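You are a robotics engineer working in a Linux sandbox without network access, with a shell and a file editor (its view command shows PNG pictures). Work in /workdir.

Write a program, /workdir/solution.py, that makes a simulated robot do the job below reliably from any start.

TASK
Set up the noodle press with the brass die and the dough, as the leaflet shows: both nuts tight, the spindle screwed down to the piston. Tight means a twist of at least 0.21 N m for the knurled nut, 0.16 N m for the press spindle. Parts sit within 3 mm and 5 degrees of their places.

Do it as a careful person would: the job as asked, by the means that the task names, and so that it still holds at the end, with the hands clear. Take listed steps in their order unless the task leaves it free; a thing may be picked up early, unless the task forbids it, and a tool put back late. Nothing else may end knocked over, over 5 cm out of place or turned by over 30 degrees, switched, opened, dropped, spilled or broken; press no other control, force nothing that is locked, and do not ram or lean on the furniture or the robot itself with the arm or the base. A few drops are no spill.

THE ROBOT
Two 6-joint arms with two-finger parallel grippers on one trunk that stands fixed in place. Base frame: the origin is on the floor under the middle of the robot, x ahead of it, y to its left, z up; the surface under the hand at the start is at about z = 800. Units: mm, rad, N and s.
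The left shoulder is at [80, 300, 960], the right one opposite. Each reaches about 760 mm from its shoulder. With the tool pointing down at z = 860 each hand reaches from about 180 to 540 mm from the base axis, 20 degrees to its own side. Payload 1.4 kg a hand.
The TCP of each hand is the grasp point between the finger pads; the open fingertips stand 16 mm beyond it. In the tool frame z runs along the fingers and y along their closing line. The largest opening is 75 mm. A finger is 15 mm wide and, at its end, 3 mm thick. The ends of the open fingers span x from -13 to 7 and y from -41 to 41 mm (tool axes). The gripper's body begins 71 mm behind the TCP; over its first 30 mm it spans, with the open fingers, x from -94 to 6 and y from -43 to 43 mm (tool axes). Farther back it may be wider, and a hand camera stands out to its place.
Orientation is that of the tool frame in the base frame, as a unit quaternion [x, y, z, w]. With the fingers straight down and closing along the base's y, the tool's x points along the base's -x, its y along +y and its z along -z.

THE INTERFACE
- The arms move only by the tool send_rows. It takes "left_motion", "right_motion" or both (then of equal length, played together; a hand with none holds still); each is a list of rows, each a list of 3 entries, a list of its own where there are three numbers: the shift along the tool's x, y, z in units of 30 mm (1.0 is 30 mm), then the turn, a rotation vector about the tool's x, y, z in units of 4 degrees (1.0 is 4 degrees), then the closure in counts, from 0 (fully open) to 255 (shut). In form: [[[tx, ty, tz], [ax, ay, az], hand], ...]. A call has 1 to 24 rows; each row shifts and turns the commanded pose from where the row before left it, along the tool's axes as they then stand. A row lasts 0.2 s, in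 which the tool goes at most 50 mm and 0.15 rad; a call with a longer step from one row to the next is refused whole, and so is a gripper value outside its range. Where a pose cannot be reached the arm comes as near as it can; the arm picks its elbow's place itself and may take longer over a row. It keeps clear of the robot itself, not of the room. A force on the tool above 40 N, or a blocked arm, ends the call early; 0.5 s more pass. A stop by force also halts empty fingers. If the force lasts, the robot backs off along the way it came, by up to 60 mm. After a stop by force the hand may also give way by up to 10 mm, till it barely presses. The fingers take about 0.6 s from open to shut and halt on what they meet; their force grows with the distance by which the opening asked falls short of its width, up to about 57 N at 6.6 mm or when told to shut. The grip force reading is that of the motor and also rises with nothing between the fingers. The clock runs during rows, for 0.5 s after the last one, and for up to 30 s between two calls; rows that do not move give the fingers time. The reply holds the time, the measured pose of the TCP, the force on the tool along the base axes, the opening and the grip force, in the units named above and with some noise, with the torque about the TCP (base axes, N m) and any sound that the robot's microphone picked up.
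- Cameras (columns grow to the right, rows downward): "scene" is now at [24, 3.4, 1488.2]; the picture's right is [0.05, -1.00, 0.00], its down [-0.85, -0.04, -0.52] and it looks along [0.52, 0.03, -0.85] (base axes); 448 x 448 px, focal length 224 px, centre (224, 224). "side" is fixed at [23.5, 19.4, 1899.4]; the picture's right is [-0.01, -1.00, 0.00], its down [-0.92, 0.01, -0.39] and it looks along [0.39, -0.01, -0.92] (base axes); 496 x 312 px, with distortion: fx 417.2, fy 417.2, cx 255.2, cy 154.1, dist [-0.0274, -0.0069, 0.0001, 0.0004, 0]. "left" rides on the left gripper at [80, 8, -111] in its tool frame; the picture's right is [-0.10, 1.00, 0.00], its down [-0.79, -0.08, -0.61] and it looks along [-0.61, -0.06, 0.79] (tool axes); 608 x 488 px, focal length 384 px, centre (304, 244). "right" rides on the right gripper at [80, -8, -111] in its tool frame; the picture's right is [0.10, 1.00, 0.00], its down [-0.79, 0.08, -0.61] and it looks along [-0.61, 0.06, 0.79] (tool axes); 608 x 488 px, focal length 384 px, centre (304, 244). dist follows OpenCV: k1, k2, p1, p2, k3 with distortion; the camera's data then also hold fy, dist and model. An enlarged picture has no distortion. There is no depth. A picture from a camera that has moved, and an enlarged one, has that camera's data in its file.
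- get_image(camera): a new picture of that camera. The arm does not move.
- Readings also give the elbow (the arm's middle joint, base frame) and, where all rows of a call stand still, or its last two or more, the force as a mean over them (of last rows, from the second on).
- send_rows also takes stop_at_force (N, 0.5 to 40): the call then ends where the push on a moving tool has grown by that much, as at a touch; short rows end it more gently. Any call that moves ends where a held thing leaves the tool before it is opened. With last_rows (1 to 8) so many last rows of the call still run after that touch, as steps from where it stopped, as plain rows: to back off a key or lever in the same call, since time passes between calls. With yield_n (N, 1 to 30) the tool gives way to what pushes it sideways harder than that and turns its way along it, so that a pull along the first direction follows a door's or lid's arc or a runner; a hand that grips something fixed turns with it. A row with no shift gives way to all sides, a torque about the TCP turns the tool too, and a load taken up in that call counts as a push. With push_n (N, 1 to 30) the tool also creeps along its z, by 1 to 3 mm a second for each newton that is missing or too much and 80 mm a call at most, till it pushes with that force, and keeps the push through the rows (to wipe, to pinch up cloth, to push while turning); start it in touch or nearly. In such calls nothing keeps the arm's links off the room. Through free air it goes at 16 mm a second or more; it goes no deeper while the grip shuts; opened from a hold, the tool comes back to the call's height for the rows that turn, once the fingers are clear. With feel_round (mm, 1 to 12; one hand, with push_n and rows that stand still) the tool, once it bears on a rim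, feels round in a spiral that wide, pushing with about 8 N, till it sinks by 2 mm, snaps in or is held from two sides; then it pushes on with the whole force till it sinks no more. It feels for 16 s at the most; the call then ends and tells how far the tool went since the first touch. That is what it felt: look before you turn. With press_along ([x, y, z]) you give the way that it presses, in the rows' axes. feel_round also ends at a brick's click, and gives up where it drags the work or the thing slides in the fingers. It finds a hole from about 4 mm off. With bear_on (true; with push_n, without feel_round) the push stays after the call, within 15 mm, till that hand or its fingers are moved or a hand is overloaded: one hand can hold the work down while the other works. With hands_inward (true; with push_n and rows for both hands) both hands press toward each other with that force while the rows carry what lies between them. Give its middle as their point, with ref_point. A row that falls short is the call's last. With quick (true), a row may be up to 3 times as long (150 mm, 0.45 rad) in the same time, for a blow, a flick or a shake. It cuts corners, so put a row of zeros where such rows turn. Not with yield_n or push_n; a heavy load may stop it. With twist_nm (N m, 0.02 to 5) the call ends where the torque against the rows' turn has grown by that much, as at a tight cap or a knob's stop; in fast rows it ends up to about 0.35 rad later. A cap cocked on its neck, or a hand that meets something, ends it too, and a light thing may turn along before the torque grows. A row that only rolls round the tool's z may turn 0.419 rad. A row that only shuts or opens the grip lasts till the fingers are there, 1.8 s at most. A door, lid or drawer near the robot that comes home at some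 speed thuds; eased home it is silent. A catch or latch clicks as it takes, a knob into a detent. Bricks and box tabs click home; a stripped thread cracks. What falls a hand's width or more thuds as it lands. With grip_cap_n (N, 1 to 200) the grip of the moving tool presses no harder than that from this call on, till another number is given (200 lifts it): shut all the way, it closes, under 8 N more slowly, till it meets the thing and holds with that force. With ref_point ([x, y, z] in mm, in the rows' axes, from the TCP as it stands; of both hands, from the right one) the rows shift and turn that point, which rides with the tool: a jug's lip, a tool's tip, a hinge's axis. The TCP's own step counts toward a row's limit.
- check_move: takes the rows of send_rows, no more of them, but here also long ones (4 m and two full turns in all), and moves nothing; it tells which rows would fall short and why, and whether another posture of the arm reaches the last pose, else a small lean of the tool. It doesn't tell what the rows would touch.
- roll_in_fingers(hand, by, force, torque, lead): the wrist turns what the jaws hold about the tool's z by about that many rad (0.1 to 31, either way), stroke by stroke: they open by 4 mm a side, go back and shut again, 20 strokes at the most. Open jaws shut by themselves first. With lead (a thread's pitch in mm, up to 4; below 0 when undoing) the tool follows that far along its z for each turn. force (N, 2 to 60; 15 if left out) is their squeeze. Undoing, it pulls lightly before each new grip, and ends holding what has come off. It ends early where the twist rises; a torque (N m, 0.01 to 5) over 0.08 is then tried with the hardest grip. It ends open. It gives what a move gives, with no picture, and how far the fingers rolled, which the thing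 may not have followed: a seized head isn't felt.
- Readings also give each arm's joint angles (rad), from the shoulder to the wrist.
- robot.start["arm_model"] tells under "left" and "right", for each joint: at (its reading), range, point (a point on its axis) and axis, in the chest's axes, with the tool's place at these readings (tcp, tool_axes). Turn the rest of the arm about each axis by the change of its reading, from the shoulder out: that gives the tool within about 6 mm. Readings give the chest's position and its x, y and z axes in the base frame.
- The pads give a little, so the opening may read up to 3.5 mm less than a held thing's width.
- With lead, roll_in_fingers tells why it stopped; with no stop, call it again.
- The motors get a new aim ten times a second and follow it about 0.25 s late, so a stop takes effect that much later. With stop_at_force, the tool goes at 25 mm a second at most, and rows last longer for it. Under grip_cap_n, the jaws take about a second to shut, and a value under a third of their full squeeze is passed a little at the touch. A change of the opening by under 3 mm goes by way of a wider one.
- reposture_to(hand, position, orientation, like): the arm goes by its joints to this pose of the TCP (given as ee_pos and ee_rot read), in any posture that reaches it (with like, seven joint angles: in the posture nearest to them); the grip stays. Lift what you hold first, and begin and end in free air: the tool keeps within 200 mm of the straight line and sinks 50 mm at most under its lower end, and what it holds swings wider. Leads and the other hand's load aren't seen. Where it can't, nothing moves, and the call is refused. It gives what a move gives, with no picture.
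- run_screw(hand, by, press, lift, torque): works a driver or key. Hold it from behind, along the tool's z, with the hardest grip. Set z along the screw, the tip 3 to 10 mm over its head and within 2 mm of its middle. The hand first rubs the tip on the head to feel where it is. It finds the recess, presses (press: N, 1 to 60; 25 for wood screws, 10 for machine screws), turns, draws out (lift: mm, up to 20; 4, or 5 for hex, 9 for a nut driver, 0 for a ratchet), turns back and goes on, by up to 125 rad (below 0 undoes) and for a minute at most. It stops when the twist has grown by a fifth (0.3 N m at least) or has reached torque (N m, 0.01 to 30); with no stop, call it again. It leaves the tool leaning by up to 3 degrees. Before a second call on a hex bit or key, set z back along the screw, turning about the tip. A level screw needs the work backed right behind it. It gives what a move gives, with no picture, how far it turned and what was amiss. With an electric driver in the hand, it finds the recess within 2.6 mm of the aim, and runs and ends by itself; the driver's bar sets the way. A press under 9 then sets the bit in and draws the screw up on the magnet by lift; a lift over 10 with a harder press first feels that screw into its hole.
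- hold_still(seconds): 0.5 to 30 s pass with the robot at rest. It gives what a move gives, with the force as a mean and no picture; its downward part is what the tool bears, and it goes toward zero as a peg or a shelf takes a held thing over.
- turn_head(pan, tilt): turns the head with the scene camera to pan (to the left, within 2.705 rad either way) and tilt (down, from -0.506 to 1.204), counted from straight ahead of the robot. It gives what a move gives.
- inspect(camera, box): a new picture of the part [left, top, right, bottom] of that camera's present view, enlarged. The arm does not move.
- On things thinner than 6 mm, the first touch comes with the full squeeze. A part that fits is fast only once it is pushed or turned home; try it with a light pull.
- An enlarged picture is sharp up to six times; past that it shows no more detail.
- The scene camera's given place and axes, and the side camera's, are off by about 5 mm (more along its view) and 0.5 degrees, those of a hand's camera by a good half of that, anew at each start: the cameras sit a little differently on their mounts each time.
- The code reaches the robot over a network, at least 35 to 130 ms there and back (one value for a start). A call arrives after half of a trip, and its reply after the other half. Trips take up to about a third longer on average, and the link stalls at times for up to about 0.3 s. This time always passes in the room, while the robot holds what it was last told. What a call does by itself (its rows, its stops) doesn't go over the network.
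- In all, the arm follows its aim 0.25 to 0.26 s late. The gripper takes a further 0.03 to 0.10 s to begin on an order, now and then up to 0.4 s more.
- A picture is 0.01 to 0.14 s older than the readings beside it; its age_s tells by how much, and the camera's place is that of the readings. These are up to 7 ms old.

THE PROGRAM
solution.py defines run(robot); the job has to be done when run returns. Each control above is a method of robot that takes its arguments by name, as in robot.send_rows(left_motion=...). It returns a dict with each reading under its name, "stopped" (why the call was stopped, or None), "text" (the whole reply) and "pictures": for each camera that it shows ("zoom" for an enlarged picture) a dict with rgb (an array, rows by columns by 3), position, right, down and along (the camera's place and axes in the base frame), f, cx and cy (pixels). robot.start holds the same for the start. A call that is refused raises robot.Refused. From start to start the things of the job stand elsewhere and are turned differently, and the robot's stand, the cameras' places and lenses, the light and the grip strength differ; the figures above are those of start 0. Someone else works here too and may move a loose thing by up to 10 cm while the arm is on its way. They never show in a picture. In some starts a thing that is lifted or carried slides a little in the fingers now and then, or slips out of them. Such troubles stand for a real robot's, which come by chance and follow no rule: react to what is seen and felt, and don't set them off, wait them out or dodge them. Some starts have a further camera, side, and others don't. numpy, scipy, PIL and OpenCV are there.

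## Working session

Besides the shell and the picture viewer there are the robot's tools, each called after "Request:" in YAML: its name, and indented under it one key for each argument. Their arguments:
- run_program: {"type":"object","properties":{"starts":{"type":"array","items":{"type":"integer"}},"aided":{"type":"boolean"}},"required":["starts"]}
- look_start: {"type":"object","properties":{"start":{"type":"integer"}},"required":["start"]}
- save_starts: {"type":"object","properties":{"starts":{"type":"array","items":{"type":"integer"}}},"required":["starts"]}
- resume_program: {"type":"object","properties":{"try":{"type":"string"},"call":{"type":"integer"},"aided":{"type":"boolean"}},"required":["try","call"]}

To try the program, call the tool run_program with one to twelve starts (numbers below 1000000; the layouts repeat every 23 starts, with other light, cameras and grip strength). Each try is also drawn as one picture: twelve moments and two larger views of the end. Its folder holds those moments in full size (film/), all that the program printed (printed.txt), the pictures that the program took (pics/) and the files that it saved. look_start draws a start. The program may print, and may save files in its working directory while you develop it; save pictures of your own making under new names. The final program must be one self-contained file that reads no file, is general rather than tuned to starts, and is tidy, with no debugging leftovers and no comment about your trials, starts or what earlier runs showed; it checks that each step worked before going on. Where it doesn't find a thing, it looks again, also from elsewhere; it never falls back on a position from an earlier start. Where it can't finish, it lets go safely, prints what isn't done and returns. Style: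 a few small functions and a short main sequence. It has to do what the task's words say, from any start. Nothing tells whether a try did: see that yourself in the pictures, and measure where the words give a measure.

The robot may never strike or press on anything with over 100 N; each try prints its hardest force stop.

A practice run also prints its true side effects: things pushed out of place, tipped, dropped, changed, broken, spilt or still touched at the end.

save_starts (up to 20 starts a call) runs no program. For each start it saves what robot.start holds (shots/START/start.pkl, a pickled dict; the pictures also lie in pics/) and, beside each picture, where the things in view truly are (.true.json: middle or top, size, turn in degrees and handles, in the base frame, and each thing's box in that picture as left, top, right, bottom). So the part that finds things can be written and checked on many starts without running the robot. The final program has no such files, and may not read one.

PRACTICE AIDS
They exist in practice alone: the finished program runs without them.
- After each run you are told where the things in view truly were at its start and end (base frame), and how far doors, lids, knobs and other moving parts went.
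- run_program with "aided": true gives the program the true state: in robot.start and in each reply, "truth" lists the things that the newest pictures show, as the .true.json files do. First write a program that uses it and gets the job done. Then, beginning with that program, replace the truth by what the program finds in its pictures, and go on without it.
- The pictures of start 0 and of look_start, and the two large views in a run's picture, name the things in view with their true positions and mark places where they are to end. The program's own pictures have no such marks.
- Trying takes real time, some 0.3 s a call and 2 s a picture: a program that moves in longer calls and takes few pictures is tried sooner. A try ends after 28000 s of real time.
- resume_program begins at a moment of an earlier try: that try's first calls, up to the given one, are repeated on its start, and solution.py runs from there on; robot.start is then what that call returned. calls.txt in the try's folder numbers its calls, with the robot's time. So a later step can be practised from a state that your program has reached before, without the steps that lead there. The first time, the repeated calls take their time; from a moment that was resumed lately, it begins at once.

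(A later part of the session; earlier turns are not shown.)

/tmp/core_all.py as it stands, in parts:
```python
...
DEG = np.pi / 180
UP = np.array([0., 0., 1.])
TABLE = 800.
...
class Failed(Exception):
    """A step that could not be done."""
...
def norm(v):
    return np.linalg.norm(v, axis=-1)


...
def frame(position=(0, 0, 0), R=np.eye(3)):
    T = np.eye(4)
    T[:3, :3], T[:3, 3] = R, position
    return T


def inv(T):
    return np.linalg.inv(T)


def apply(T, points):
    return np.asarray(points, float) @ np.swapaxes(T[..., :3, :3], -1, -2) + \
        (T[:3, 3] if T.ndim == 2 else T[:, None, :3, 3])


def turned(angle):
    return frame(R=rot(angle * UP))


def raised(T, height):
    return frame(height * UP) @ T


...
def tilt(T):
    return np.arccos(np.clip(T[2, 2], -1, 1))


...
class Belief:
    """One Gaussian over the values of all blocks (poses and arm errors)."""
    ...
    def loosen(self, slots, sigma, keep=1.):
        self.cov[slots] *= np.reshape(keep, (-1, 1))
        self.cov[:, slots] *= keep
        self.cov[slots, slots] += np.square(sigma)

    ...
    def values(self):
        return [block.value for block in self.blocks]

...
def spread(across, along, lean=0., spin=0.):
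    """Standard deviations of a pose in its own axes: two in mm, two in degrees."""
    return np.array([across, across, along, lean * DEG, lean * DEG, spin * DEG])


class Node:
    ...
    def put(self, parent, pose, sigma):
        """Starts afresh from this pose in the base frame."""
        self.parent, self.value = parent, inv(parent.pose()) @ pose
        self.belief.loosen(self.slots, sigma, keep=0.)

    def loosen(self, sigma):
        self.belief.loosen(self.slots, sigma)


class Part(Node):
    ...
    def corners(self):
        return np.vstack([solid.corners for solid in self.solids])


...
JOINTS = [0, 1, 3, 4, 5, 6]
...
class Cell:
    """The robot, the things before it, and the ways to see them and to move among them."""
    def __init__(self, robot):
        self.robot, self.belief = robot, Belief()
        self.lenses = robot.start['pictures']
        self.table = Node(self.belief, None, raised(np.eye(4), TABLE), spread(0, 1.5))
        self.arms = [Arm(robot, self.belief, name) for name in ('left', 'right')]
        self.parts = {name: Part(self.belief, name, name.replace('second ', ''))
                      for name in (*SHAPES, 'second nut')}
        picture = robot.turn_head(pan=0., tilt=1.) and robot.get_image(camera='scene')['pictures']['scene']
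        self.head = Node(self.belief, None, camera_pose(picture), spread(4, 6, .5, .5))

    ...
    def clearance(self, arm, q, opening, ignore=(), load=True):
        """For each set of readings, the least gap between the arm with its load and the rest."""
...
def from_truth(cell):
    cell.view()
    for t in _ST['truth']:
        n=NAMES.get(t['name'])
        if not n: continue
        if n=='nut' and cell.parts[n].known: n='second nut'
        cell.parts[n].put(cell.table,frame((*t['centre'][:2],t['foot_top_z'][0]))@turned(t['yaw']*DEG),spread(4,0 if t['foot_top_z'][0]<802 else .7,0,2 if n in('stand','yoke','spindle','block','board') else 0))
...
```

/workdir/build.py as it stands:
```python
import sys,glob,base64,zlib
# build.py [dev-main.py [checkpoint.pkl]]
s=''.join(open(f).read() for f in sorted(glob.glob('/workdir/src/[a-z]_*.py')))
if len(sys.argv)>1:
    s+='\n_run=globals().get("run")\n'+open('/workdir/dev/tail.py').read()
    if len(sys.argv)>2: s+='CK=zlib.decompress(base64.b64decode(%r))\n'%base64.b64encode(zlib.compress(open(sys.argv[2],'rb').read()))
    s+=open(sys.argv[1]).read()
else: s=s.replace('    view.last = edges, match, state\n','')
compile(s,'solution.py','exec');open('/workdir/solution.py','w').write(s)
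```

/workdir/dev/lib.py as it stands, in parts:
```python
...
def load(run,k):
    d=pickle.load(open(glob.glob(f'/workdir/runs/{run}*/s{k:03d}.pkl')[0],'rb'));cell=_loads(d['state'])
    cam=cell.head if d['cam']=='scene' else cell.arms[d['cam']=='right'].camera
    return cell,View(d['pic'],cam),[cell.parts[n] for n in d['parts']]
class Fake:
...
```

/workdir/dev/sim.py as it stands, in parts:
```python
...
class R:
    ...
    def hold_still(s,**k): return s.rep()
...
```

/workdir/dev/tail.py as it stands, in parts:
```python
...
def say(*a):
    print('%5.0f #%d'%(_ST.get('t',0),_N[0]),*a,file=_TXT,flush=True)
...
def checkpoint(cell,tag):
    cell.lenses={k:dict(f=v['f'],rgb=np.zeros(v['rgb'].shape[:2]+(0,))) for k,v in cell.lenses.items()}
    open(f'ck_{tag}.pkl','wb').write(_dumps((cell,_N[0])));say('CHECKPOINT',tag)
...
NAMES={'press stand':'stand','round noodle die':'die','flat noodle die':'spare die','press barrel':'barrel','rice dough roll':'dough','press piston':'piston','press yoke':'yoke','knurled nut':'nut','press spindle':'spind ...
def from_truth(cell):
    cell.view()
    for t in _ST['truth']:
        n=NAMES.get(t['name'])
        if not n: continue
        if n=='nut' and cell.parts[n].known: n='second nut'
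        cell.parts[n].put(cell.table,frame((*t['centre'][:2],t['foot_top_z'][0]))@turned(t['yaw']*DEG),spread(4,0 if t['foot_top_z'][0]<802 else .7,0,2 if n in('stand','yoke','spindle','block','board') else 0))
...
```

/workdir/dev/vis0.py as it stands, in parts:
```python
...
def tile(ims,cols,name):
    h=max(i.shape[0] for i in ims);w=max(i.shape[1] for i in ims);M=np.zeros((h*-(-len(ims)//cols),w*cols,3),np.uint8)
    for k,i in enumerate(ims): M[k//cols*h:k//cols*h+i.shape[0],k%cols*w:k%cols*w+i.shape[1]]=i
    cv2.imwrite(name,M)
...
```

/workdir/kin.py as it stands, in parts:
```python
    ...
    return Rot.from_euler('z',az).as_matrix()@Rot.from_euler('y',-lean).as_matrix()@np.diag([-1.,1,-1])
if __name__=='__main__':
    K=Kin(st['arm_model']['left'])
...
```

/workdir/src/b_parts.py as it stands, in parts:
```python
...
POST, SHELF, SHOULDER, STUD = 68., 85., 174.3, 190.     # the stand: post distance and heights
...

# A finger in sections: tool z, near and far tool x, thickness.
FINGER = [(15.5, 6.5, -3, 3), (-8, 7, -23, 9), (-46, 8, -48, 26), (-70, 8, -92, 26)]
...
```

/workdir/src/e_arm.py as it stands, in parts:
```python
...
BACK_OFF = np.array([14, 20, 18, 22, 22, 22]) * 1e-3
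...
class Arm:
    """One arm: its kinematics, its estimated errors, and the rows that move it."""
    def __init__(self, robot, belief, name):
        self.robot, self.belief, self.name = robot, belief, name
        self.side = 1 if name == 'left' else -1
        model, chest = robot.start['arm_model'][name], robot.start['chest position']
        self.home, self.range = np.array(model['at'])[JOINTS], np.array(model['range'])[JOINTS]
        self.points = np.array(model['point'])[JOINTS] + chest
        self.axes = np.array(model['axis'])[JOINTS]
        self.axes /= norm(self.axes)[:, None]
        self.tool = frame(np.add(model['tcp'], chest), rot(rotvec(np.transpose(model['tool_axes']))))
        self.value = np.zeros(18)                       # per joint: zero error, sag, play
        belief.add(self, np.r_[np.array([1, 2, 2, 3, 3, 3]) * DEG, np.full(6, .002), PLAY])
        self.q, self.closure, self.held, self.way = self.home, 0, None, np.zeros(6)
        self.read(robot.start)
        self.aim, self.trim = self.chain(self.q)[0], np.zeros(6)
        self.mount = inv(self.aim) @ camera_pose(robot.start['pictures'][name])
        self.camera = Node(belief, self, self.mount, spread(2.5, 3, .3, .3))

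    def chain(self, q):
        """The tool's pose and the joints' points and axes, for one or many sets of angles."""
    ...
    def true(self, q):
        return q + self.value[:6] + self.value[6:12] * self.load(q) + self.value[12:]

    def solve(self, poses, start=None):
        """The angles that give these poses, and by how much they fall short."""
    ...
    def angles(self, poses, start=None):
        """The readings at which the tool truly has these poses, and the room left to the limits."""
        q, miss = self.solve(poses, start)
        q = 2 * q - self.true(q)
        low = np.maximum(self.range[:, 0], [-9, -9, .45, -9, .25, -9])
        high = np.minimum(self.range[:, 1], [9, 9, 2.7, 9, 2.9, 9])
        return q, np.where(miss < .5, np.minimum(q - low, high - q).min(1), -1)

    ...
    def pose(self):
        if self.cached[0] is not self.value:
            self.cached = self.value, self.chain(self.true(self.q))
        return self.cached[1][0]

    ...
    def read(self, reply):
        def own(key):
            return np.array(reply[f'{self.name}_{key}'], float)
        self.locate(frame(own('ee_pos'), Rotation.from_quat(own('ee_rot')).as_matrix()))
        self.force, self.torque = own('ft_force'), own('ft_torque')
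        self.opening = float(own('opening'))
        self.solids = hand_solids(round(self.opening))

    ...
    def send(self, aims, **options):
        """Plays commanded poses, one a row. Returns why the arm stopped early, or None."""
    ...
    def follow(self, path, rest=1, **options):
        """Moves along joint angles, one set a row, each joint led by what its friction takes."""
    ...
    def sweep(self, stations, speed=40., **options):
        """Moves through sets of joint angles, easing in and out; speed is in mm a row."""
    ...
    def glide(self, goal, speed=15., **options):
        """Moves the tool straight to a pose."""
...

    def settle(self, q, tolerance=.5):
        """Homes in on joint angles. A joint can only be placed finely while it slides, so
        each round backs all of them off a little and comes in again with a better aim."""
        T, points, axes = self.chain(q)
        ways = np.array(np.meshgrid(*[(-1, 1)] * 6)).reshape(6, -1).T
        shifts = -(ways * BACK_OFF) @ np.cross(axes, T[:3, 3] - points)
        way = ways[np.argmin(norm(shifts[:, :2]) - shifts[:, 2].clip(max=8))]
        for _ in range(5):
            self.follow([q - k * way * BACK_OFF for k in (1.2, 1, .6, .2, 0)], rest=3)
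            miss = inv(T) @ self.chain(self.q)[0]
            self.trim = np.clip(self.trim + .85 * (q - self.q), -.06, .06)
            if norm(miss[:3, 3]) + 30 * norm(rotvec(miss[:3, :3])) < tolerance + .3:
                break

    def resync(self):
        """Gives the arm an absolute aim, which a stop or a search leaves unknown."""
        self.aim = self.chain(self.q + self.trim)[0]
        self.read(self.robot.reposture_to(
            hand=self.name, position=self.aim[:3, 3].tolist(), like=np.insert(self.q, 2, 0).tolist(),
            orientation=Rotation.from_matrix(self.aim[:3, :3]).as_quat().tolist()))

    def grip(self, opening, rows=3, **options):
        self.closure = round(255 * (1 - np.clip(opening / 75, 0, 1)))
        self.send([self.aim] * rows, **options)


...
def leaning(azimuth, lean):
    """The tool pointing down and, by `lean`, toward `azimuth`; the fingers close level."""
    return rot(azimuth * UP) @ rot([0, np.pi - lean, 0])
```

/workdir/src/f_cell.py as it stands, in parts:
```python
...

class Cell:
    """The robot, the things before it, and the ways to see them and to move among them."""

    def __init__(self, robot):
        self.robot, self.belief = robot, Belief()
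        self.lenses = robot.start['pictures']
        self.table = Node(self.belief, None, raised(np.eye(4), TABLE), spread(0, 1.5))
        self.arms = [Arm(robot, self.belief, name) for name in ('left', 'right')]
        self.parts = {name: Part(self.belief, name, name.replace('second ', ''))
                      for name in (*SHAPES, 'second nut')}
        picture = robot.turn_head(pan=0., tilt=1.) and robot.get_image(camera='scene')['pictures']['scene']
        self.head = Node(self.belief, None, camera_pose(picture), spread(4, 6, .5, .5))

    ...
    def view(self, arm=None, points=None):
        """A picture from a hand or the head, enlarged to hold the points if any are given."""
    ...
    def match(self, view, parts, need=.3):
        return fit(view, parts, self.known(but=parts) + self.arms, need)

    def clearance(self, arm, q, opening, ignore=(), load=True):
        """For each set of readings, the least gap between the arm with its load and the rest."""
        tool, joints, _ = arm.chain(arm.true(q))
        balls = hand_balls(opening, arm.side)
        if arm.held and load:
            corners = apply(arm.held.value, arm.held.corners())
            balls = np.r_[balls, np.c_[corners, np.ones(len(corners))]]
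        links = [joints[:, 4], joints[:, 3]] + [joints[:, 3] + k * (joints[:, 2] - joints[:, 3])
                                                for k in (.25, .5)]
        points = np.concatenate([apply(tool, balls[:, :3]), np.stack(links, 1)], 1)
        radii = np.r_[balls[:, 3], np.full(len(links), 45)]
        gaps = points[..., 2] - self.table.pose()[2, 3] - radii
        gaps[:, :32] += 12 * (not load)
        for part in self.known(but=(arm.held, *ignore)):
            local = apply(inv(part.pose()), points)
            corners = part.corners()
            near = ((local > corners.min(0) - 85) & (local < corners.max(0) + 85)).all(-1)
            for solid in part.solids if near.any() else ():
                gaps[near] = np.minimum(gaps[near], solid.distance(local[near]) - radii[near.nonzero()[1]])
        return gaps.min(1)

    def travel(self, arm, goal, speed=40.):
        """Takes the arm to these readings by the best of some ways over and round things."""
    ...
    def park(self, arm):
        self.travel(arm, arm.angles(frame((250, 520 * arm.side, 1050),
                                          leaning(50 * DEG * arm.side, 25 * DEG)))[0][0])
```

```bash
cd /workdir; python3 - <<'E'
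s=open('src/e_arm.py').read()
a=s.index("    def settle(");b=s.index("    def resync(")
s=s[:a]+'''    def miss(self, q):
        """How far the fingertips are from where these readings would put them, mainly sideways."""
        here, there = self.chain(np.array([self.q, q]))[0]
        return norm(apply(here, TIP) - apply(there, TIP) - .75 * UP * (here - there)[2, 3])

    def settle(self, q, tolerance):
        """Homes in on joint angles. A joint can only be placed finely while it slides, so
        each round backs all of them off a little and comes in again with a better aim."""
        T, points, axes = self.chain(q)
        ways = np.array(np.meshgrid(*[(-1, 1)] * 6)).reshape(6, -1).T
        shifts = -(ways * BACK_OFF) @ np.cross(axes, T[:3, 3] - points)
        way = ways[np.argmin(norm(shifts[:, :2]) - shifts[:, 2].clip(max=8))]
        for attempt in range(8):
            if self.miss(q) < tolerance * (1 + .08 * attempt):
                break
            self.follow([q - way * BACK_OFF] * 2 + [q], rest=3)
            self.trim = np.clip(self.trim + (q - self.q) * (.5 if attempt else .7), -.06, .06)

    def above(self, q, height):
        """These readings with the tool higher by the shoulder alone."""
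        T, points, axes = self.chain(q)
        return q + np.eye(6)[1] * height / np.cross(axes[1], T[:3, 3] - points[1])[2]

    def rise(self, height, speed=8., **options):
        """Moves up or down by the shoulder alone; friction keeps the other joints where they are."""
        self.way *= np.eye(6)[1]
        path = np.linspace(self.q, self.above(self.q, height), int(abs(height) / speed) + 2)
        return self.follow(path[1:], rest=2, **options)

'''+s[b:]
s=s.replace('''    def grip(self, opening, rows=3, **options):
        self.closure = round(255 * (1 - np.clip(opening / 75, 0, 1)))
        self.send([self.aim] * rows, **options)''','''    def grip(self, opening, force=200):
        self.closure = round(255 * (1 - np.clip(opening / 75, 0, 1)))
        self.send([self.aim], grip_cap_n=force)''')
open('src/e_arm.py','w').write(s)
s=open('src/b_parts.py').read()
s=s.replace('''# A finger in sections''','''# How to hold a part: the fingertips' height on it, its width there, the squeeze.
GRIPS = {'die': (8.5, 60, 35), 'barrel': (62, 52, 45), 'dough': (33, 42, 15), 'piston': (20, 16, 30),
         'yoke': (9.5, 26, 45), 'nut': (4, 29.5, 30), 'spindle': (67, 56, 30)}

# Where a part goes, as heights on the stand: of its foot at first touch, at release and at rest.
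FLOOR = SHELF + 3
SEATS = {'die': (SHELF, SHELF - 6, SHELF - 6), 'barrel': (SHELF + 15, FLOOR, FLOOR),
         'dough': (FLOOR + 85, FLOOR + 55, FLOOR), 'piston': (FLOOR + 85, FLOOR + 66, FLOOR + 48),
         'yoke': (STUD, SHOULDER, SHOULDER), 'nut': (STUD, STUD - 2, SHOULDER + 8),
         'spindle': (SHOULDER + 18, SHOULDER + 16, FLOOR + 82)}

TIP = np.array([6.5, 0, 15.5])      # the fingers' lowest corner when the tool leans

# A finger in sections''')
open('src/b_parts.py','w').write(s)
E
cat > src/g_plan.py <<'E'


# ---------------------------------------------------------------- choosing hand and grasp

LEANS = np.array([10, 20, 28, 35, 41, 46, 52, 60, 68]) * DEG
AZIMUTHS = np.arange(36) * 10 * DEG


def grasp(kind, azimuth, lean):
    """The tool's pose in the frame of an upright part."""
    R = leaning(azimuth, lean)
    return frame([np.cos(azimuth), np.sin(azimuth), GRIPS[kind][0]] - R @ TIP, R)


def rate(cell, arm, part, pose, opening, headroom):
    """For each lean and azimuth, how well the hand holds the part at a pose; 0 if it cannot."""
    tools = pose @ np.array([grasp(part.kind, a, lean) for lean in LEANS for a in AZIMUTHS])
    merit = np.zeros(len(tools))
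    outward = (tools[:, :2, 3] - arm.points[0, :2]) * tools[:, :2, 2]
    tried = np.flatnonzero(outward.sum(1) > -.3 * norm(outward))
    q, room = arm.angles(tools[tried])
    room = np.minimum(room, arm.angles(raised(tools[tried], headroom))[1] + .1)
    tried, q, room = tried[room > .04], q[room > .04], room[room > .04]
    if len(tried):
        ignore = [part] + [cell.parts['barrel']] * (part.kind == 'piston')
        gap = cell.clearance(arm, q, opening, ignore, load=False)
        merit[tried] = np.minimum(room / .3, 1) ** .5 * np.clip(gap / 13, 0, 1)
    return merit.reshape(len(LEANS), len(AZIMUTHS))


def clockwise_room(merit):
    """For each lean and azimuth, the number of steps that the hand can go on clockwise."""
    return np.cumprod([np.roll(merit, k, 1) > .3 for k in range(20)], 0)[1:].sum(0)


def plan_move(cell, part, start, goal, thread=False):
    """The best way to take a part from one pose to another with one grasp:
    its merit, the arm, the grasp and the goal turned as it suits that grasp."""
    width, best = GRIPS[part.kind][1], (0, None, None, None)
    steps = np.arange(len(AZIMUTHS))
    allowed = np.ones((len(steps), len(steps)))
    if part.kind == 'yoke' and goal[2, 3] > TABLE + 50:
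        allowed *= (steps[:, None] - steps) % 18 == 0
    if part.kind == 'spindle':
        allowed *= steps[:, None] % 9 == 0
    for arm in cell.arms:
        take = rate(cell, arm, part, start, min(width + 30, 75), 40)
        give = rate(cell, arm, part, goal, min(width + 16, 75), 25)
        if thread:
            give = give ** .3 * np.minimum(clockwise_room(give) / 13, 1)
        merit = take[:, :, None] * give[:, None] * allowed * np.cos(LEANS / 2)[:, None, None]
        lean, a, b = np.unravel_index(merit.argmax(), merit.shape)
        if merit.max() > best[0]:
            best = (merit.max(), arm, grasp(part.kind, AZIMUTHS[a], LEANS[lean]),
                    goal @ turned(AZIMUTHS[b] - AZIMUTHS[a]))
    return best
E
cat > dev/p1.py <<'E'
from lib import *
import json
def world(s):
    st=pickle.load(open(f'/workdir/shots/{s}/start.pkl','rb'));rb=Fake(st);rb.turn_head=lambda **k:1;rb.get_image=lambda camera:st
    cell=Cell(rb);th={}
    for f in glob.glob(f'/workdir/shots/{s}/pics/*.true.json'):
        for t in json.load(open(f))['things']: th[t['name'],tuple(t['centre'])]=t
    _ST['truth']=list(th.values());cell.view=lambda:0;from_truth(cell);return cell
if __name__=='__main__':
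  for s in range(20):
    cell=world(s);S=cell.parts['stand'].pose();out=[];t=time.time()
    for n in ('die','barrel','dough','piston','yoke','nut','second nut','spindle'):
        p=cell.parts[n]
        if not p.known: continue
        xs=(0,) if p.kind!='nut' else (-POST,POST) if n=='nut' else (-x,)
        ps=[(plan_move(cell,p,p.pose(),S@frame((x,0,SEATS[p.kind][1])),p.kind in('nut','spindle')),x) for x in xs]
        (m,arm,g,goal),x=max(ps,key=lambda a:a[0][0])
        out.append('%s %s'%(n[:3],'%.2f%s%d'%(m,arm.name[0],round(180-tilt(g)/DEG)) if arm else '----'))
        p.put(cell.parts['stand'],S@frame((x,0,SEATS[p.kind][2])),np.zeros(6))
    print(s,*out,'%.0fs'%(time.time()-t),sep=' | ')
E
cd dev; python3 p1.py
```

```text
Traceback (most recent call last):
  File "/workdir/dev/p1.py", line 11, in <module>
    cell=world(s);S=cell.parts['stand'].pose();out=[];t=time.time()
  File "/workdir/dev/p1.py", line 8, in world
    _ST['truth']=list(th.values());cell.view=lambda:0;from_truth(cell);return cell
    ^^^
NameError: name '_ST' is not defined
```

```bash
cd /workdir/dev; echo "__all__=[k for k in globals() if not k.startswith('__')]" >> lib.py; python3 p1.py
```

```text
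0 | die 0.30l28 | bar 0.98l20 | pis 0.97l28 | yok 0.84r28 | nut 0.82r46 | sec 0.68r46 | spi 0.80r60 | 8s
1 | die 0.26l28 | bar 0.98l20 | dou 0.39r41 | pis 0.97l28 | yok 0.84l20 | nut 0.71r46 | sec 0.79l46 | spi 0.80l60 | 9s
2 | die 0.26l28 | bar 0.98r20 | dou 0.39l28 | pis 0.97l28 | yok 0.84r28 | nut 0.95r35 | sec 0.66r46 | spi 0.75r52 | 10s
3 | die 0.30r28 | bar 0.97l28 | dou 0.37r52 | pis 0.97l28 | yok 0.84r20 | nut 0.95r35 | sec 0.91r46 | spi 0.80r60 | 7s
4 | die 0.30l28 | bar 0.97l28 | dou 0.39l28 | pis 0.97l28 | yok 0.84r28 | nut 0.93r41 | sec 0.80l41 | spi 0.80r60 | 8s
5 | die 0.30l28 | bar 0.95l35 | dou 0.39l35 | pis 0.95l35 | yok 0.82l41 | nut 0.87l46 | sec 0.20l46 | spi 0.70r68 | 8s
6 | die 0.30l28 | bar 0.97l28 | dou 0.39r28 | pis 0.95l35 | yok 0.84r28 | nut 0.92r46 | sec 0.49r41 | spi 0.80r60 | 8s
7 | die 0.16l46 | bar 0.92r46 | dou 0.37l52 | pis 0.97r28 | yok 0.84r28 | nut 0.87r41 | sec 0.42r46 | spi 0.72r68 | 8s
8 | die 0.24l28 | bar 0.97l28 | dou 0.39l28 | pis 0.97l28 | yok 0.84r28 | nut 0.89r35 | sec 0.66r46 | spi 0.76r52 | 8s
9 | die 0.17l46 | bar 0.97r28 | dou 0.39r28 | pis 0.98r20 | yok 0.84r20 | nut 0.90r28 | sec 0.74r41 | spi 0.77r46 | 7s
10 | die 0.17l46 | bar 0.94l41 | dou 0.38l46 | pis 0.94r41 | yok 0.80r46 | nut 0.60l46 | sec 0.47r46 | spi 0.57r68 | 7s
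11 | die 0.30l28 | bar 0.95l35 | dou 0.38r46 | pis 0.97r28 | yok 0.83r28 | nut 0.90r46 | sec 0.86r41 | spi 0.76r52 | 6s
12 | die 0.19l28 | bar 0.97l28 | dou 0.39l35 | pis 0.96l28 | yok 0.83l35 | nut 0.80r46 | sec 0.76l46 | spi 0.64r68 | 8s
13 | die 0.30l28 | bar 0.98r20 | dou 0.39r28 | pis 0.98r20 | yok 0.84r20 | nut 0.94r35 | sec 0.86r41 | spi 0.80r60 | 8s
14 | die 0.26l28 | bar 0.97l28 | dou 0.39l35 | pis 0.95l35 | yok 0.82l41 | nut 0.75l41 | sec 0.53l46 | spi 0.73l60 | 6s
15 | die 0.30r28 | bar 0.98r20 | dou 0.39l41 | pis 0.94l41 | yok 0.84r20 | nut 0.90r28 | sec 0.73r46 | spi 0.78r60 | 8s
16 | die 0.30l28 | bar 0.98l20 | dou 0.39l28 | pis 0.97l28 | yok 0.83l35 | nut 0.94l41 | sec 0.71l46 | spi 0.79l60 | 10s
17 | die 0.26l28 | bar 0.97l28 | dou 0.39l35 | pis 0.95l35 | yok 0.84r28 | nut 0.90r46 | sec 0.74l41 | spi 0.68r52 | 7s
18 | die 0.30r28 | bar 0.98l20 | dou 0.39l28 | pis 0.97l28 | yok 0.83l35 | nut 0.89l46 | sec 0.79r46 | spi 0.64r68 | 7s
19 | die 0.22l28 | bar 0.98l20 | dou 0.39l28 | pis 0.98l20 | yok 0.84r20 | nut 0.97r28 | sec 0.92r46 | spi 0.66r41 | 8s
```

```bash
cd /workdir; python3 - <<'E'
s=open('src/f_cell.py').read()
s=s.replace("""        gaps = points[..., 2] - self.table.pose()[2, 3] - radii
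        gaps[:, :32] += 12 * (not load)
""","""        if not load:                                # at work the fingers may be just above things
            points[:, :32, 2] += np.tile([10, 8, 5, 2, 0, 0, 0, 0], 4)
        gaps = points[..., 2] - self.table.pose()[2, 3] - radii
""")
s=s.replace('''    def clearance(''','''    def look(self, arm, *parts, need=.3):
        """Corrects the belief by a hand's picture of these parts; tells whether they were there."""
        return self.match(self.view(arm), list(parts), need) >= need

    def press(self):
        """The stand and what is on it."""
        stand = self.parts['stand']
        return [part for part in self.parts.values() if stand in (part, part.parent)]

    def clearance(''')
open('src/f_cell.py','w').write(s)
E
cat > src/h_skills.py <<'E'


# ---------------------------------------------------------------- taking and placing

def readings(arm, tool):
    q, room = arm.angles(tool)
    if room[0] < -.1:
        raise Failed(f'the {arm.name} hand cannot reach')
    return q[0]


def home_in(cell, arm, target, height, parts, tolerance):
    """Brings the tool `height` above the pose that `target()` gives, looking until it is there."""
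    for attempt in range(4):
        arm.settle(arm.above(readings(arm, target()), height), tolerance)
        if not cell.look(arm, *parts):
            raise Failed(f'the {parts[0].name} is not where it was')
        if arm.miss(arm.above(readings(arm, target()), height)) < tolerance * (1.3 + .2 * attempt):
            break


def lower(arm, tool, beyond=0., **options):
    """Goes down to the height of a pose. Returns how far above it the tool stays."""
    arm.rise(tool[2, 3] - arm.pose()[2, 3] - beyond, **options)
    return arm.pose()[2, 3] - tool[2, 3]


def take(cell, arm, part, hold):
    """Picks a part up with the given grasp."""
    height, width, force = GRIPS[part.kind]
    above = part.corners()[:, 2].max() - height + 9
    arm.grip(min(width + 30, 75))
    cell.travel(arm, readings(arm, raised(part.pose() @ hold @ frame(-80 * UP), 40)))
    part.loosen(spread(2, 0, 0, 1))
    if not cell.look(arm, part):
        raise Failed(f'the {part.name} is not where it was')
    arm.sweep([arm.above(readings(arm, part.pose() @ hold), above + 3)], 20)
    home_in(cell, arm, lambda: part.pose() @ hold, above, [part], 1.2)
    lower(arm, part.pose() @ hold)
    arm.grip(0, force)
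    if not -5 < arm.opening - width < 3:
        raise Failed(f'the grip on the {part.name} missed')
    seen = inv(arm.pose()) @ part.pose()
    seen[1, 3] = 0
    part.put(arm, arm.pose() @ seen, spread(1.5, 1, 2, 2 * (part.kind in ('yoke', 'spindle'))))
    arm.held = part
    arm.glide(raised(arm.pose(), 55 if part.kind == 'spindle' else 30), 10)
    if not cell.look(arm, part, need=.2):
        raise Failed(f'the {part.name} is not in the hand')


def let_go(cell, arm, parent, pose):
    """Opens the fingers and draws the hand back; the part is expected at the pose."""
    part = arm.held
    arm.grip(min(GRIPS[part.kind][1] + 16, 75), 200)
    part.put(parent, pose, spread(1, 1, 1, 1))
    arm.held = None
    arm.rise(25, 12)
    arm.glide(arm.pose() @ frame(-50 * UP))


def insert(cell, arm, part, spot):
    """Puts the held part into its place; `spot` is its plan position and turn on the stand."""
    stand, (touch, release, rest) = cell.parts['stand'], SEATS[part.kind]

    def tool(height):
        return raised(stand.pose() @ spot, height) @ inv(part.value)

    cell.travel(arm, arm.above(readings(arm, tool(touch)), 22))
    part.loosen(spread(1, 1, 1.5, 1))
    if not cell.look(arm, *cell.press()) or not cell.look(arm, part, need=.2):
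        raise Failed(f'the {part.name} or the stand is not where it was')
    for _ in range(5):
        home_in(cell, arm, lambda: tool(touch), 9, [part, *cell.press()], .6)
        depth = min(touch - release, 6)
        short = lower(arm, tool(touch - depth), 2, speed=4)
        part.loosen(spread(.7, .7, 1.5, .5))
        cell.look(arm, part, *cell.press())
        say('short', short, 'pose', (inv(stand.pose() @ spot) @ part.pose())[:3, 3], 'tilt', tilt(part.pose()) / DEG, arm.force)
        if part.pose()[2, 3] - stand.pose()[2, 3] < touch - depth / 2:
            break
        arm.rise(12)
    else:
        raise Failed(f'the {part.name} does not go in')
    if touch - release > depth:
        short = lower(arm, tool(release), 1, speed=6)
        cell.look(arm, part, *cell.press())
        say('short', short, 'pose', (inv(stand.pose() @ spot) @ part.pose())[:3, 3], 'tilt', tilt(part.pose()) / DEG, arm.force)


def install(cell, name):
    part, stand = cell.parts[name], cell.parts['stand']
    _, release, rest = SEATS[part.kind]
    merit, arm, hold, goal = plan_move(cell, part, part.pose(), raised(stand.pose(), release))
    say('PLAN', name, merit, arm.name, 180 - tilt(hold) / DEG)
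    spot = inv(stand.pose()) @ raised(goal, -release)
    cell.use(arm)
    take(cell, arm, part, hold)
    insert(cell, arm, part, spot)
    let_go(cell, arm, stand, raised(stand.pose() @ spot, rest))
    cell.look(arm, *cell.press())
E
cat >> src/f_cell.py <<'E'

    def use(self, arm):
        """Clears the other arm away; an arm's first job is to look at the stand, to learn its errors."""
        if self.busy not in (None, arm):
            self.park(self.busy)
        self.busy, stand = arm, self.parts['stand']
        if not arm.checked:
            middle = stand.pose()[:3, 3] + 90 * UP
            dx, dy, _ = middle - arm.points[0]
            R = leaning(np.arctan2(dy, dx), 35 * DEG)
            self.travel(arm, arm.angles(frame(middle - R @ (380 * SIGHT + arm.mount[:3, 3]), R))[0][0])
            if not self.look(arm, *self.press()):
                raise Failed('the stand is not where it was')
            arm.checked = True
E
python3 - <<'E'
s=open('/workdir/src/f_cell.py').read()
s=s.replace("""class Cell:""","""SIGHT = np.array([-.36, 0, .93])        # a hand camera's line of sight clear of the fingers


class Cell:""")
s=s.replace("self.lenses = robot.start['pictures']","self.lenses, self.busy = robot.start['pictures'], None")
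open('/workdir/src/f_cell.py','w').write(s)
s=open('/workdir/src/e_arm.py').read()
s=s.replace("self.aim, self.trim = self.chain(self.q)[0], np.zeros(6)","self.aim, self.trim, self.checked = self.chain(self.q)[0], np.zeros(6), False")
open('/workdir/src/e_arm.py','w').write(s)
s=open('/workdir/dev/tail.py').read()
s=s.replace("""    cell.view()
    for t in _ST['truth']:""","""    cell.view()
    for t in {(t['name'],t['name']=='knurled nut' and tuple(t['centre'])):t for t in cell.robot.start.get('truth',[])+_ST['truth']}.values():""")
s+='''
_send=Arm.send
def _sd(self,aims,**k):
    r=_send(self,aims,**k)
    with open('joints.txt','a') as f: print(_N[0],self.side,*self.solve(self.aim,self.q)[0][0].round(4),*self.q.round(4),*self.force,*self.torque,file=f)
    return r
Arm.send=_sd
_grip=Arm.grip
def _g(self,o,*a,**k):
    _grip(self,o,*a,**k);say('  grip',o,'->',self.opening,_ST['reply'][self.name+'_gripper_force'],'F',self.force)
Arm.grip=_g
def truth(cell,*names):
    cell.view();say('TRUTH',*[(t['name'],t['centre'],t.get('yaw'),t.get('tilt'),t.get('foot_top_z')) for t in _ST.get('truth',[]) if NAMES.get(t['name']) in names])
def begin(robot):
    cell=Cell(robot)
    for arm in cell.arms:
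        arm.resync();arm.glide(frame((400,300*arm.side,1050),leaning(0,25*DEG)),40);cell.park(arm)
    from_truth(cell);stand=cell.parts['stand']
    cell.match(cell.view(None,apply(stand.pose(),stand.corners())),[stand]);return cell
'''
open('/workdir/dev/tail.py','w').write(s)
E
cat > dev/m3.py <<'E'
def dev(robot):
    cell=begin(robot);_ST['keep']=1
    for n in ('die','barrel','dough','piston','yoke'):
        install(cell,n);truth(cell,n,'stand');checkpoint(cell,n)
E
python3 build.py dev/m3.py; python3 dev/sim.py 12 1500
```

```text
EXC
    9 #10   fit 0 scene f180 stand q 0.00 z 0.0 [0. 0. 0.]
    9 #10 PLAN die 0.7138094784655401 left 27.99999999999997
   12 #12   fit 1 left f383 stand q 0.00 z 0.0 [0. 0. 0.]
   12 #12 Traceback (most recent call last):
  File "/workdir/solution.py", line 1067, in run
    try: dev(Spy(robot))
         ~~~^^^^^^^^^^^^
  File "/workdir/solution.py", line 1091, in dev
    install(cell,n);truth(cell,n,'stand');checkpoint(cell,n)
    ~~~~~~~^^^^^^^^
  File "/workdir/solution.py", line 984, in install
    cell.use(arm)
    ~~~~~~~~^^^^^
  File "/workdir/solution.py", line 830, in use
    raise Failed('the stand is not where it was')
solution.Failed: the stand is not where it was
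```

Request:
run_program:
  starts: [12,2]
  aided: true

```text
start 12: the program ran to its end; ended at 277 s after 163 calls; force stops 0; side effects: np die is still touched; picture: runs/010_start12/film.png
truly, at the start (base frame, mm): press stand middle [504.0, 50.0, 895.0], turned 64.0 degrees; round noodle die middle [321.0, 1.0, 810.0], turned -88.0 degrees; press barrel middle [545.0, 223.0, 842.0], turned 82.0 degrees; rice dough roll middle [314.0, 113.0, 824.0], turned -147.0 degrees; press piston middle [372.0, 355.0, 817.0], turned 76.0 degrees; press yoke middle [361.0, -162.0, 809.0], turned 149.0 degrees; knurled nut middle [443.0, -336.0, 808.0], turned -72.0 degrees; knurled nut middle [286.0, -277.0, 808.0], turned -124.0 degrees; press spindle middle [597.0, -203.0, 854.0], turned -83.0 degrees; dough board middle [460.0, 310.0, 804.0], turned -86.0 degrees; flat noodle die middle [350.0, 205.0, 810.0], turned -90.0 degrees; spindle block middle [597.0, -203.0, 822.0], turned -98.0 degrees; steel bowl middle [590.0, -545.0, 830.0], turned 90.0 degrees; leaflet middle [742.0, 158.0, 933.0], turned -86.0 degrees; tea towel middle [700.0, 568.0, 803.0]; round chopping block middle [470.0, -710.0, 825.0], turned 90.0 degrees
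truly, at the end (base frame, mm): press stand middle [504.0, 50.0, 895.0], turned 64.0 degrees; round noodle die middle [506.0, 52.0, 918.0], turned -95.0 degrees; press barrel middle [545.0, 223.0, 842.0], turned 82.0 degrees; rice dough roll middle [314.0, 113.0, 824.0], turned -147.0 degrees; press piston middle [372.0, 355.0, 817.0], turned 76.0 degrees; press yoke middle [361.0, -162.0, 809.0], turned 149.0 degrees; knurled nut middle [443.0, -336.0, 808.0], turned -72.0 degrees; knurled nut middle [286.0, -277.0, 808.0], turned -124.0 degrees; press spindle middle [597.0, -203.0, 854.0], turned -83.0 degrees; flat noodle die middle [350.0, 205.0, 810.0], turned -90.0 degrees; leaflet middle [742.0, 158.0, 933.0], turned -86.0 degrees; dough board middle [460.0, 310.0, 804.0], turned -86.0 degrees; spindle block middle [597.0, -203.0, 822.0], turned -98.0 degrees; round chopping block middle [470.0, -710.0, 825.0], turned 90.0 degrees; steel bowl middle [590.0, -545.0, 830.0], turned 90.0 degrees
EXC

start 2: the program ran to its end; ended at 239 s after 132 calls; force stops 0; side effects: np die is still touched; picture: runs/010_start2/film.png
truly, at the start (base frame, mm): press stand middle [447.0, -24.0, 895.0], turned -110.0 degrees; round noodle die middle [316.0, 290.0, 810.0], turned -86.0 degrees; press barrel middle [300.0, 125.0, 842.0], turned 11.0 degrees; rice dough roll middle [511.0, 278.0, 824.0], turned 124.0 degrees; press piston middle [509.0, 196.0, 817.0], turned 141.0 degrees; press yoke middle [265.0, -19.0, 809.0], turned -85.0 degrees; knurled nut middle [291.0, -157.0, 808.0], turned -92.0 degrees; knurled nut middle [436.0, -303.0, 808.0], turned -118.0 degrees; press spindle middle [470.0, -205.0, 854.0], turned -87.0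 degrees; dough board middle [410.0, 310.0, 804.0], turned -86.0 degrees; spindle block middle [469.0, -205.0, 822.0], turned -102.0 degrees; flat noodle die middle [300.0, 205.0, 810.0], turned -90.0 degrees; steel bowl middle [540.0, -545.0, 830.0], turned 90.0 degrees; leaflet middle [696.0, 112.0, 933.0], turned -85.0 degrees; tea towel middle [650.0, 568.0, 803.0]; round chopping block middle [420.0, -710.0, 825.0], turned 90.0 degrees
truly, at the end (base frame, mm): press stand middle [447.0, -24.0, 895.0], turned -110.0 degrees; round noodle die middle [450.0, -20.0, 903.0], turned -104.0 degrees; press barrel middle [300.0, 125.0, 842.0], turned 11.0 degrees; rice dough roll middle [511.0, 278.0, 824.0], turned 124.0 degrees; press piston middle [509.0, 196.0, 817.0], turned 141.0 degrees; press yoke middle [265.0, -19.0, 809.0], turned -85.0 degrees; knurled nut middle [291.0, -157.0, 808.0], turned -92.0 degrees; knurled nut middle [436.0, -303.0, 808.0], turned -118.0 degrees; press spindle middle [470.0, -205.0, 854.0], turned -87.0 degrees; spindle block middle [469.0, -205.0, 822.0], turned -102.0 degrees; leaflet middle [696.0, 112.0, 933.0], turned -85.0 degrees; flat noodle die middle [300.0, 205.0, 810.0], turned -90.0 degrees; round chopping block middle [420.0, -710.0, 825.0], turned 90.0 degrees; dough board middle [410.0, 310.0, 804.0], turned -86.0 degrees; steel bowl middle [540.0, -545.0, 830.0], turned 90.0 degrees
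EXC
```

```bash
cd /workdir; cut -c1-170 runs/010_start12/log.txt | head -90
```

```text
   12 #10   fit 0 scene f1093 stand q 0.71 z 1.1 [-6.3 -3.3  2.8]
   12 #10 PLAN die 0.6984562559451754 left 27.99999999999997
   18 #12   fit 1 left f383 stand q 0.72 z 1.5 [0.5 0.3 1.9]
   20 #13   grip 75 -> 75.0 0.1 F [ 2.  -1.3  1.1]
   24 #15   fit 2 left f383 die q 0.61 z 1.0 [-2.8  0.6  2.3]
   26 #16   settle 0 miss [0.6 0.6 2.7] dq [ -2. -11.   7.  -5.  -0.   1.] trim [0. 0. 0. 0. 0. 0.]
   26 #17   fit 3 left f383 die q 0.55 z 1.2 [ 1.1  1.1 -0.8]
   30 #19   grip 0 -> 58.8 30.5 F [-1.3  1.4  2.7]
   32 #21   fit 4 left f383 die q 0.51 z 1.1 [-2.8  0.5 -0.2]
   38 #23   fit 5 left f383 stand q 0.63 z 2.1 [-0.6  4.   0.2]
   38 #24   fit 6 left f383 die q 0.48 z 0.5 [-0.2 -0.   0.4]
   54 #32   settle 8 miss [-1.5  1.1  5.9] dq [ -0. -17.   8.   4.   2.   1.] trim [ -2.  -7. -32.  11.  -6.  -7.]
   54 #33   fit 7 left f383 die+stand q 0.60 z 1.3 [-0.  -0.   0.1] [-0.4  0.4 -0.2]
   69 #41   settle 8 miss [ 0.3  0.7 -5.9] dq [ -1.   7.  10. -10.   1.   1.] trim [  0. -10. -15.   4.  -5.  -6.]
   69 #42   fit 8 left f383 die+stand q 0.61 z 0.5 [-0.  -0.   0.1] [-0.1 -0.1 -0.1]
   85 #50   settle 8 miss [-1.3 -0.9  1.6] dq [  3. -13.  18. -10.   1.   0.] trim [ -1.  -7. -22.   7.  -6.  -7.]
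   85 #51   fit 9 left f383 die+stand q 0.61 z 0.4 [-0.  -0.   0.1] [-0.1 -0.  -0.1]
   91 #54   settle 3 miss [ 0.2 -0.4  0.1] dq [  2.   6. -11.   7.   3.   1.] trim [ -2.   0. -22.   8.  -7.  -8.]
   91 #55   fit 10 left f383 die+stand q 0.61 z 1.1 [-0. -0.  0.] [-0.2  0.1  0.5]
   94 #57   fit 11 left f383 die+stand q 0.60 z 1.2 [-0.1 -0.2  0.3] [0.1 0.2 0. ]
   94 #57 short 5.112342977472167 pose [ 1.23 -0.13 83.85] tilt 0.8852708270124356 [ 0.8 -0.5  1.9]
  111 #66   settle 8 miss [ 1.5 -2.   4.2] dq [  1.  -2. -10.  -1.  -4.   3.] trim [  2. -10.  -1.  -6.  -3.   0.]
  111 #67   fit 12 left f383 die+stand q 0.64 z 1.1 [-0.  -0.   0.1] [-0.2 -0.3 -0.5]
  127 #75   settle 8 miss [-0.2 -0.2 -1.5] dq [ 1.  2.  2. -2.  3.  7.] trim [  2. -10.  -7.   1.  -5.  -2.]
  127 #76   fit 13 left f383 die+stand q 0.63 z 0.7 [-0.  -0.   0.1] [0.1 0.3 0.1]
  130 #78   fit 14 left f383 die+stand q 0.46 z 4.7 [ 0.   0.  -0.1] [-0.8  0.4  0.6]
  130 #78 short 6.47411201663283 pose [ 0.49 -0.82 85.84] tilt 0.9664091281572658 [0.8 0.1 0.5]
  143 #85   settle 6 miss [-0.1  0.7  0.1] dq [ 1. -4.  6. -4.  7.  4.] trim [  1.  -2. -13.  -1.  -7.  -4.]
  143 #86   fit 15 left f383 die+stand q 0.61 z 1.0 [ 0. -0. -0.] [ 0.3 -0.2 -0.4]
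  147 #88   fit 16 left f383 die+stand q 0.52 z 3.0 [-0.1 -0.1  0. ] [-0.2  0.2  0.7]
  147 #88 short 4.661040091109044 pose [ 0.22 -1.94 83.77] tilt 1.3372515148227546 [-1.5  1.   1.5]
  162 #96   settle 7 miss [-0.4  0.6  0.4] dq [ 0. -2.  1.  1.  3.  6.] trim [ -1.   3. -21.   4.  -7.  -6.]
  162 #97   fit 17 left f383 die+stand q 0.62 z 1.2 [ 0.  -0.  -0.1] [ 0.  -0.5 -0.6]
  178 #105   settle 8 miss [-1.6  1.2 -3. ] dq [ -2.  -8.  27. -13.  -4.  -3.] trim [ -1.   9. -28.   4.  -4.  -3.]
  178 #106   fit 18 left f383 die+stand q 0.62 z 0.8 [ 0. -0. -0.] [ 0.2  0.3 -0.1]
  193 #114   settle 8 miss [-0.1 -1.1 -5.4] dq [  3.   5.  11. -14.   5.   9.] trim [ -1. -14. -18.   3.  -8.  -5.]
  193 #115   fit 19 left f383 die+stand q 0.59 z 1.2 [-0. -0.  0.] [-0.3  0.5  0.4]
  209 #123   settle 8 miss [ 2.4 -1.7  1.6] dq [  1.  15. -33.  14.   0.  -3.] trim [ 1. -2.  1. -6. -7. -2.]
  209 #124   fit 20 left f383 die+stand q 0.63 z 1.1 [-0. -0.  0.] [-0.  -0.7 -0.5]
  212 #126   fit 21 left f383 die+stand q 0.44 z 3.5 [-0.1 -0.1  0. ] [-0.2  0.6  0.7]
  212 #126 short 4.907479944219062 pose [ 2.53 -0.4  83.28] tilt 0.48429982571236324 [1.1 0.2 2.6]
  224 #132   settle 5 miss [ 0.7 -0.4 -0.3] dq [  1.   7. -13.   5.   3.   5.] trim [ 0. -5. -8. -6. -5. -4.]
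  224 #133   fit 22 left f383 die+stand q 0.61 z 1.5 [-0. -0.  0.] [ 0.5 -0.3 -0.3]
  240 #141   settle 8 miss [-1.5  1.1 -4.3] dq [-0. -0. 16. -7.  1.  1.] trim [  1.  -7. -28.   9.  -6.  -5.]
  240 #142   fit 23 left f383 die+stand q 0.56 z 0.8 [ 0. -0. -0.] [-0.1  0.4  0.2]
  255 #150   settle 8 miss [-0.8  1.7 -4.2] dq [ -3.  23. -28.  28.  -3.  -7.] trim [  4. -12. -16.  -4.  -3.   2.]
  255 #151   fit 24 left f383 die+stand q 0.59 z 0.9 [-0. -0.  0.] [ 0.5  0.2 -0.2]
  271 #159   settle 8 miss [-1.  -0.4 -2.3] dq [  2.  -4.  16. -11.   3.   6.] trim [ -2. -17. -15.   4.  -8.  -6.]
  271 #160   fit 25 left f383 die+stand q 0.61 z 1.2 [ 0. -0. -0.] [-0.4  0.3 -0.1]
  274 #162   fit 26 left f383 die+stand q 0.56 z 2.1 [-0.  -0.1 -0. ] [-0.1 -0.1  0.5]
  274 #162 short 10.24408869936019 pose [ 0.96 -1.04 89.59] tilt 0.6719635526765566 [-0.3  0.1 -0.8]
  277 #163 Traceback (most recent call last):
  File "solution.py", line 1067, in run
    try: dev(Spy(robot))
         ~~~^^^^^^^^^^^^
  File "solution.py", line 1091, in dev
    install(cell,n);truth(cell,n,'stand');checkpoint(cell,n)
    ~~~~~~~^^^^^^^^
  File "solution.py", line 986, in install
    insert(cell, arm, part, spot)
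    ~~~~~~^^^^^^^^^^^^^^^^^^^^^^^
  File "solution.py", line 971, in insert
    raise Failed(f'the {part.name} does not go in')
<run_path>.Failed: the die does not go in
```

```bash
cd /workdir/dev; cat > j1.py <<'E'
from lib import *
st=pickle.load(open('../shots/12/start.pkl','rb'));arm=Arm(Fake(st),Belief(),'left')
D=np.loadtxt('../runs/010_start12/joints.txt');D=D[D[:,1]==1]
E=[];Tq=[]
for r in D:
    aim,q,F,M=r[2:8],r[8:14],r[14:17],r[17:20];T,P,A=arm.chain(q)
    tau=-(np.cross(A,T[:3,3]-P)@F/1000+A@M);E.append(aim-q);Tq.append(tau)
    if 22<=r[0]<=44 or 54<=r[0]<=57: print(int(r[0]),'aim',((aim-D[10,2:8])*1e3).round(),'e',((aim-q)*1e3).round(),'tau',tau.round(2))
print(D[10,8:14])
E=np.array(E);Tq=np.array(Tq)
for j in range(6): print(j,np.polyfit(E[:,j],Tq[:,j],1),np.corrcoef(E[:,j],Tq[:,j])[0,1])
E
python3 j1.py
```

```text
22 aim [ -1. -38.  -2.  16.   3. -34.] e [ -4.  28. -48.  16. -23. -10.] tau [-0.39 -1.29 -1.67 -1.27  0.01 -0.22]
25 aim [0. 0. 0. 0. 0. 0.] e [ -8.  29. -13.  -7. -22.  12.] tau [-0.05  0.12  0.17  0.12 -0.02  0.03]
26 aim [ -2.   7. -22.  11.  -2.  -3.] e [ -8.  33. -10. -17. -23.   8.] tau [-0.27  0.18  0.05 -0.07  0.08 -0.01]
27 aim [ -2.  10. -26.   9.  -4.  -6.] e [ -7.  33. -46.   9. -23.   7.] tau [-0.03 -0.28  0.14  0.37 -0.06  0.07]
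28 aim [ -2.  12. -46.  20.  -4.  -7.] e [ -6.  34. -42.   1. -22.  15.] tau [-0.03 -0.44 -0.3  -0.11 -0.03 -0.01]
29 aim [ -1.  14. -53.  22.  -4.  -4.] e [ -6.  -3.  24. -32. -20.  14.] tau [ 0.46  0.07  0.39  0.49 -0.19  0.1 ]
30 aim [ -0.  -4. -24.   7.  -3.  -3.] e [ -7.  -0.  12. -23. -25.  12.] tau [-0.21  0.11  0.26  0.26  0.04  0.02]
31 aim [ -0. -12. -16.   3.  -5.  -4.] e [ -9.  -0. -21.  -1. -23.   6.] tau [-0.04  0.05  0.49  0.57 -0.01  0.09]
32 aim [ -2. -15. -28.  13.  -5.  -7.] e [ -8.  21. -16. -14. -25.   9.] tau [-0.1  -0.04  0.21  0.29  0.01  0.01]
34 aim [ -2.  -7. -33.  12.  -6.  -6.] e [ -6.  31. -29.  -4. -26.  12.] tau [-0.03 -0.23 -0.02  0.13  0.01  0.  ]
35 aim [ -1.   7. -44.  18.  -8.  -4.] e [ -4.  31.  -9. -18. -21.  15.] tau [-0.09  0.21  0.02 -0.14  0.03 -0.06]
36 aim [  1.   9. -36.  13.  -6.  -2.] e [ -6.  35. -28.  -1. -22.  11.] tau [-0.12 -0.02  0.03  0.04  0.02  0.03]
37 aim [ -0.  13. -42.  18.  -5.  -3.] e [-10.  24. -20. -16. -26.  12.] tau [-0.17 -0.91 -1.09 -0.83 -0.07 -0.1 ]
38 aim [ -3.   9. -41.  13.  -7.  -3.] e [ -7.  17.  15. -26. -28.   8.] tau [-0.05  0.26  0.24  0.13  0.01  0.04]
39 aim [ -2.   4. -23.   6.  -9.  -5.] e [ -9.  12.  16. -28. -23.  12.] tau [ 0.24 -0.04  0.06  0.1  -0.09  0.03]
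40 aim [ -3.  -2. -13.   1.  -7.  -4.] e [ -4.   8.  11. -24. -21.  10.] tau [ 0.37 -0.2   0.04  0.2  -0.2   0.1 ]
41 aim [ -1.  -6. -11.   1.  -5.  -4.] e [ -5.   6.  -2. -14. -24.  10.] tau [-0.04 -0.55 -0.09  0.26 -0.04  0.05]
43 aim [ -0.  -8. -18.   7.  -5.  -5.] e [ -8.  12.  -2. -17. -25.   8.] tau [-0.08 -0.9  -0.68 -0.27 -0.1   0.  ]
44 aim [ -2.  -7. -22.   9.  -6.  -6.] e [ -9.  15.  17. -25. -28.   4.] tau [ 0.25 -0.3   0.05  0.26 -0.13  0.06]
54 aim [ -2.   5. -31.  16.  -6.  -7.] e [ -9.  16.   3. -18. -27.   7.] tau [-0.46 -0.24 -0.4  -0.39  0.07 -0.06]
56 aim [  7.  39. -48.  36.  16. -20.] e [ -2.  30. -14.   0.  -6.  -4.] tau [-0.04  0.95  0.69  0.25  0.01  0.06]
[ 0.44  0.91  0.77  1.27  1.12 -1.16]
0 [19.88  0.07] 0.2759181199527297
1 [ 5.22 -0.27] 0.20401774960433522
2 [ 4.06 -0.07] 0.14425347017023393
3 [6.87 0.15] 0.20310566766701163
4 [-0.63 -0.05] -0.06718875949135351
5 [-0.55  0.02] -0.0482123989967426
```

```bash
cd /workdir; cat > dev/m2.py <<'E'
def dev(robot):
    cell=Cell(robot);arm=cell.arms[0];arm.resync()
    arm.glide(frame((400,300,1050),leaning(0,25*DEG)),40)
    q=np.array([0.3,0.75,0.77,1.27,1.12,-1.16]);arm.sweep([q]);way=np.array([1,1,-1,1,-1,1.]);T=arm.chain(q)[0];say(T[:3,3])
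    def rep(tag):
        j=np.array(_ST['reply']['left_joint angles'])[JOINTS];M=arm.chain(arm.q)[0]
        say(tag.ljust(8),'read',((j-q)*1e3).round(),'ik',((arm.q-q)*1e3).round(),'tcp',(M[:3,3]-T[:3,3]).round(1),'fk',(arm.chain(j)[0][:3,3]-T[:3,3]).round(1))
    for i in range(5):
        arm.follow([q-way*BACK_OFF]*2+[q],rest=3);rep('step')
    for i in range(3): arm.read(robot.hold_still(seconds=1.));rep('hold')
    for i in range(3):
        arm.follow([q-way*BACK_OFF],rest=5);rep('back')
        arm.follow([q],rest=5);rep('in')
    for j,n in ((1,8),(2,8),(3,8)):
        for d in list(range(1,n))+list(range(n-2,-3,-1)):
            arm.send([arm.chain(q+np.eye(6)[j]*d*.012)[0]]*3);rep('j%d %d'%(j,d*12))
        arm.send([T]*3)
E
python3 build.py dev/m2.py
```

```text
(no output)
```

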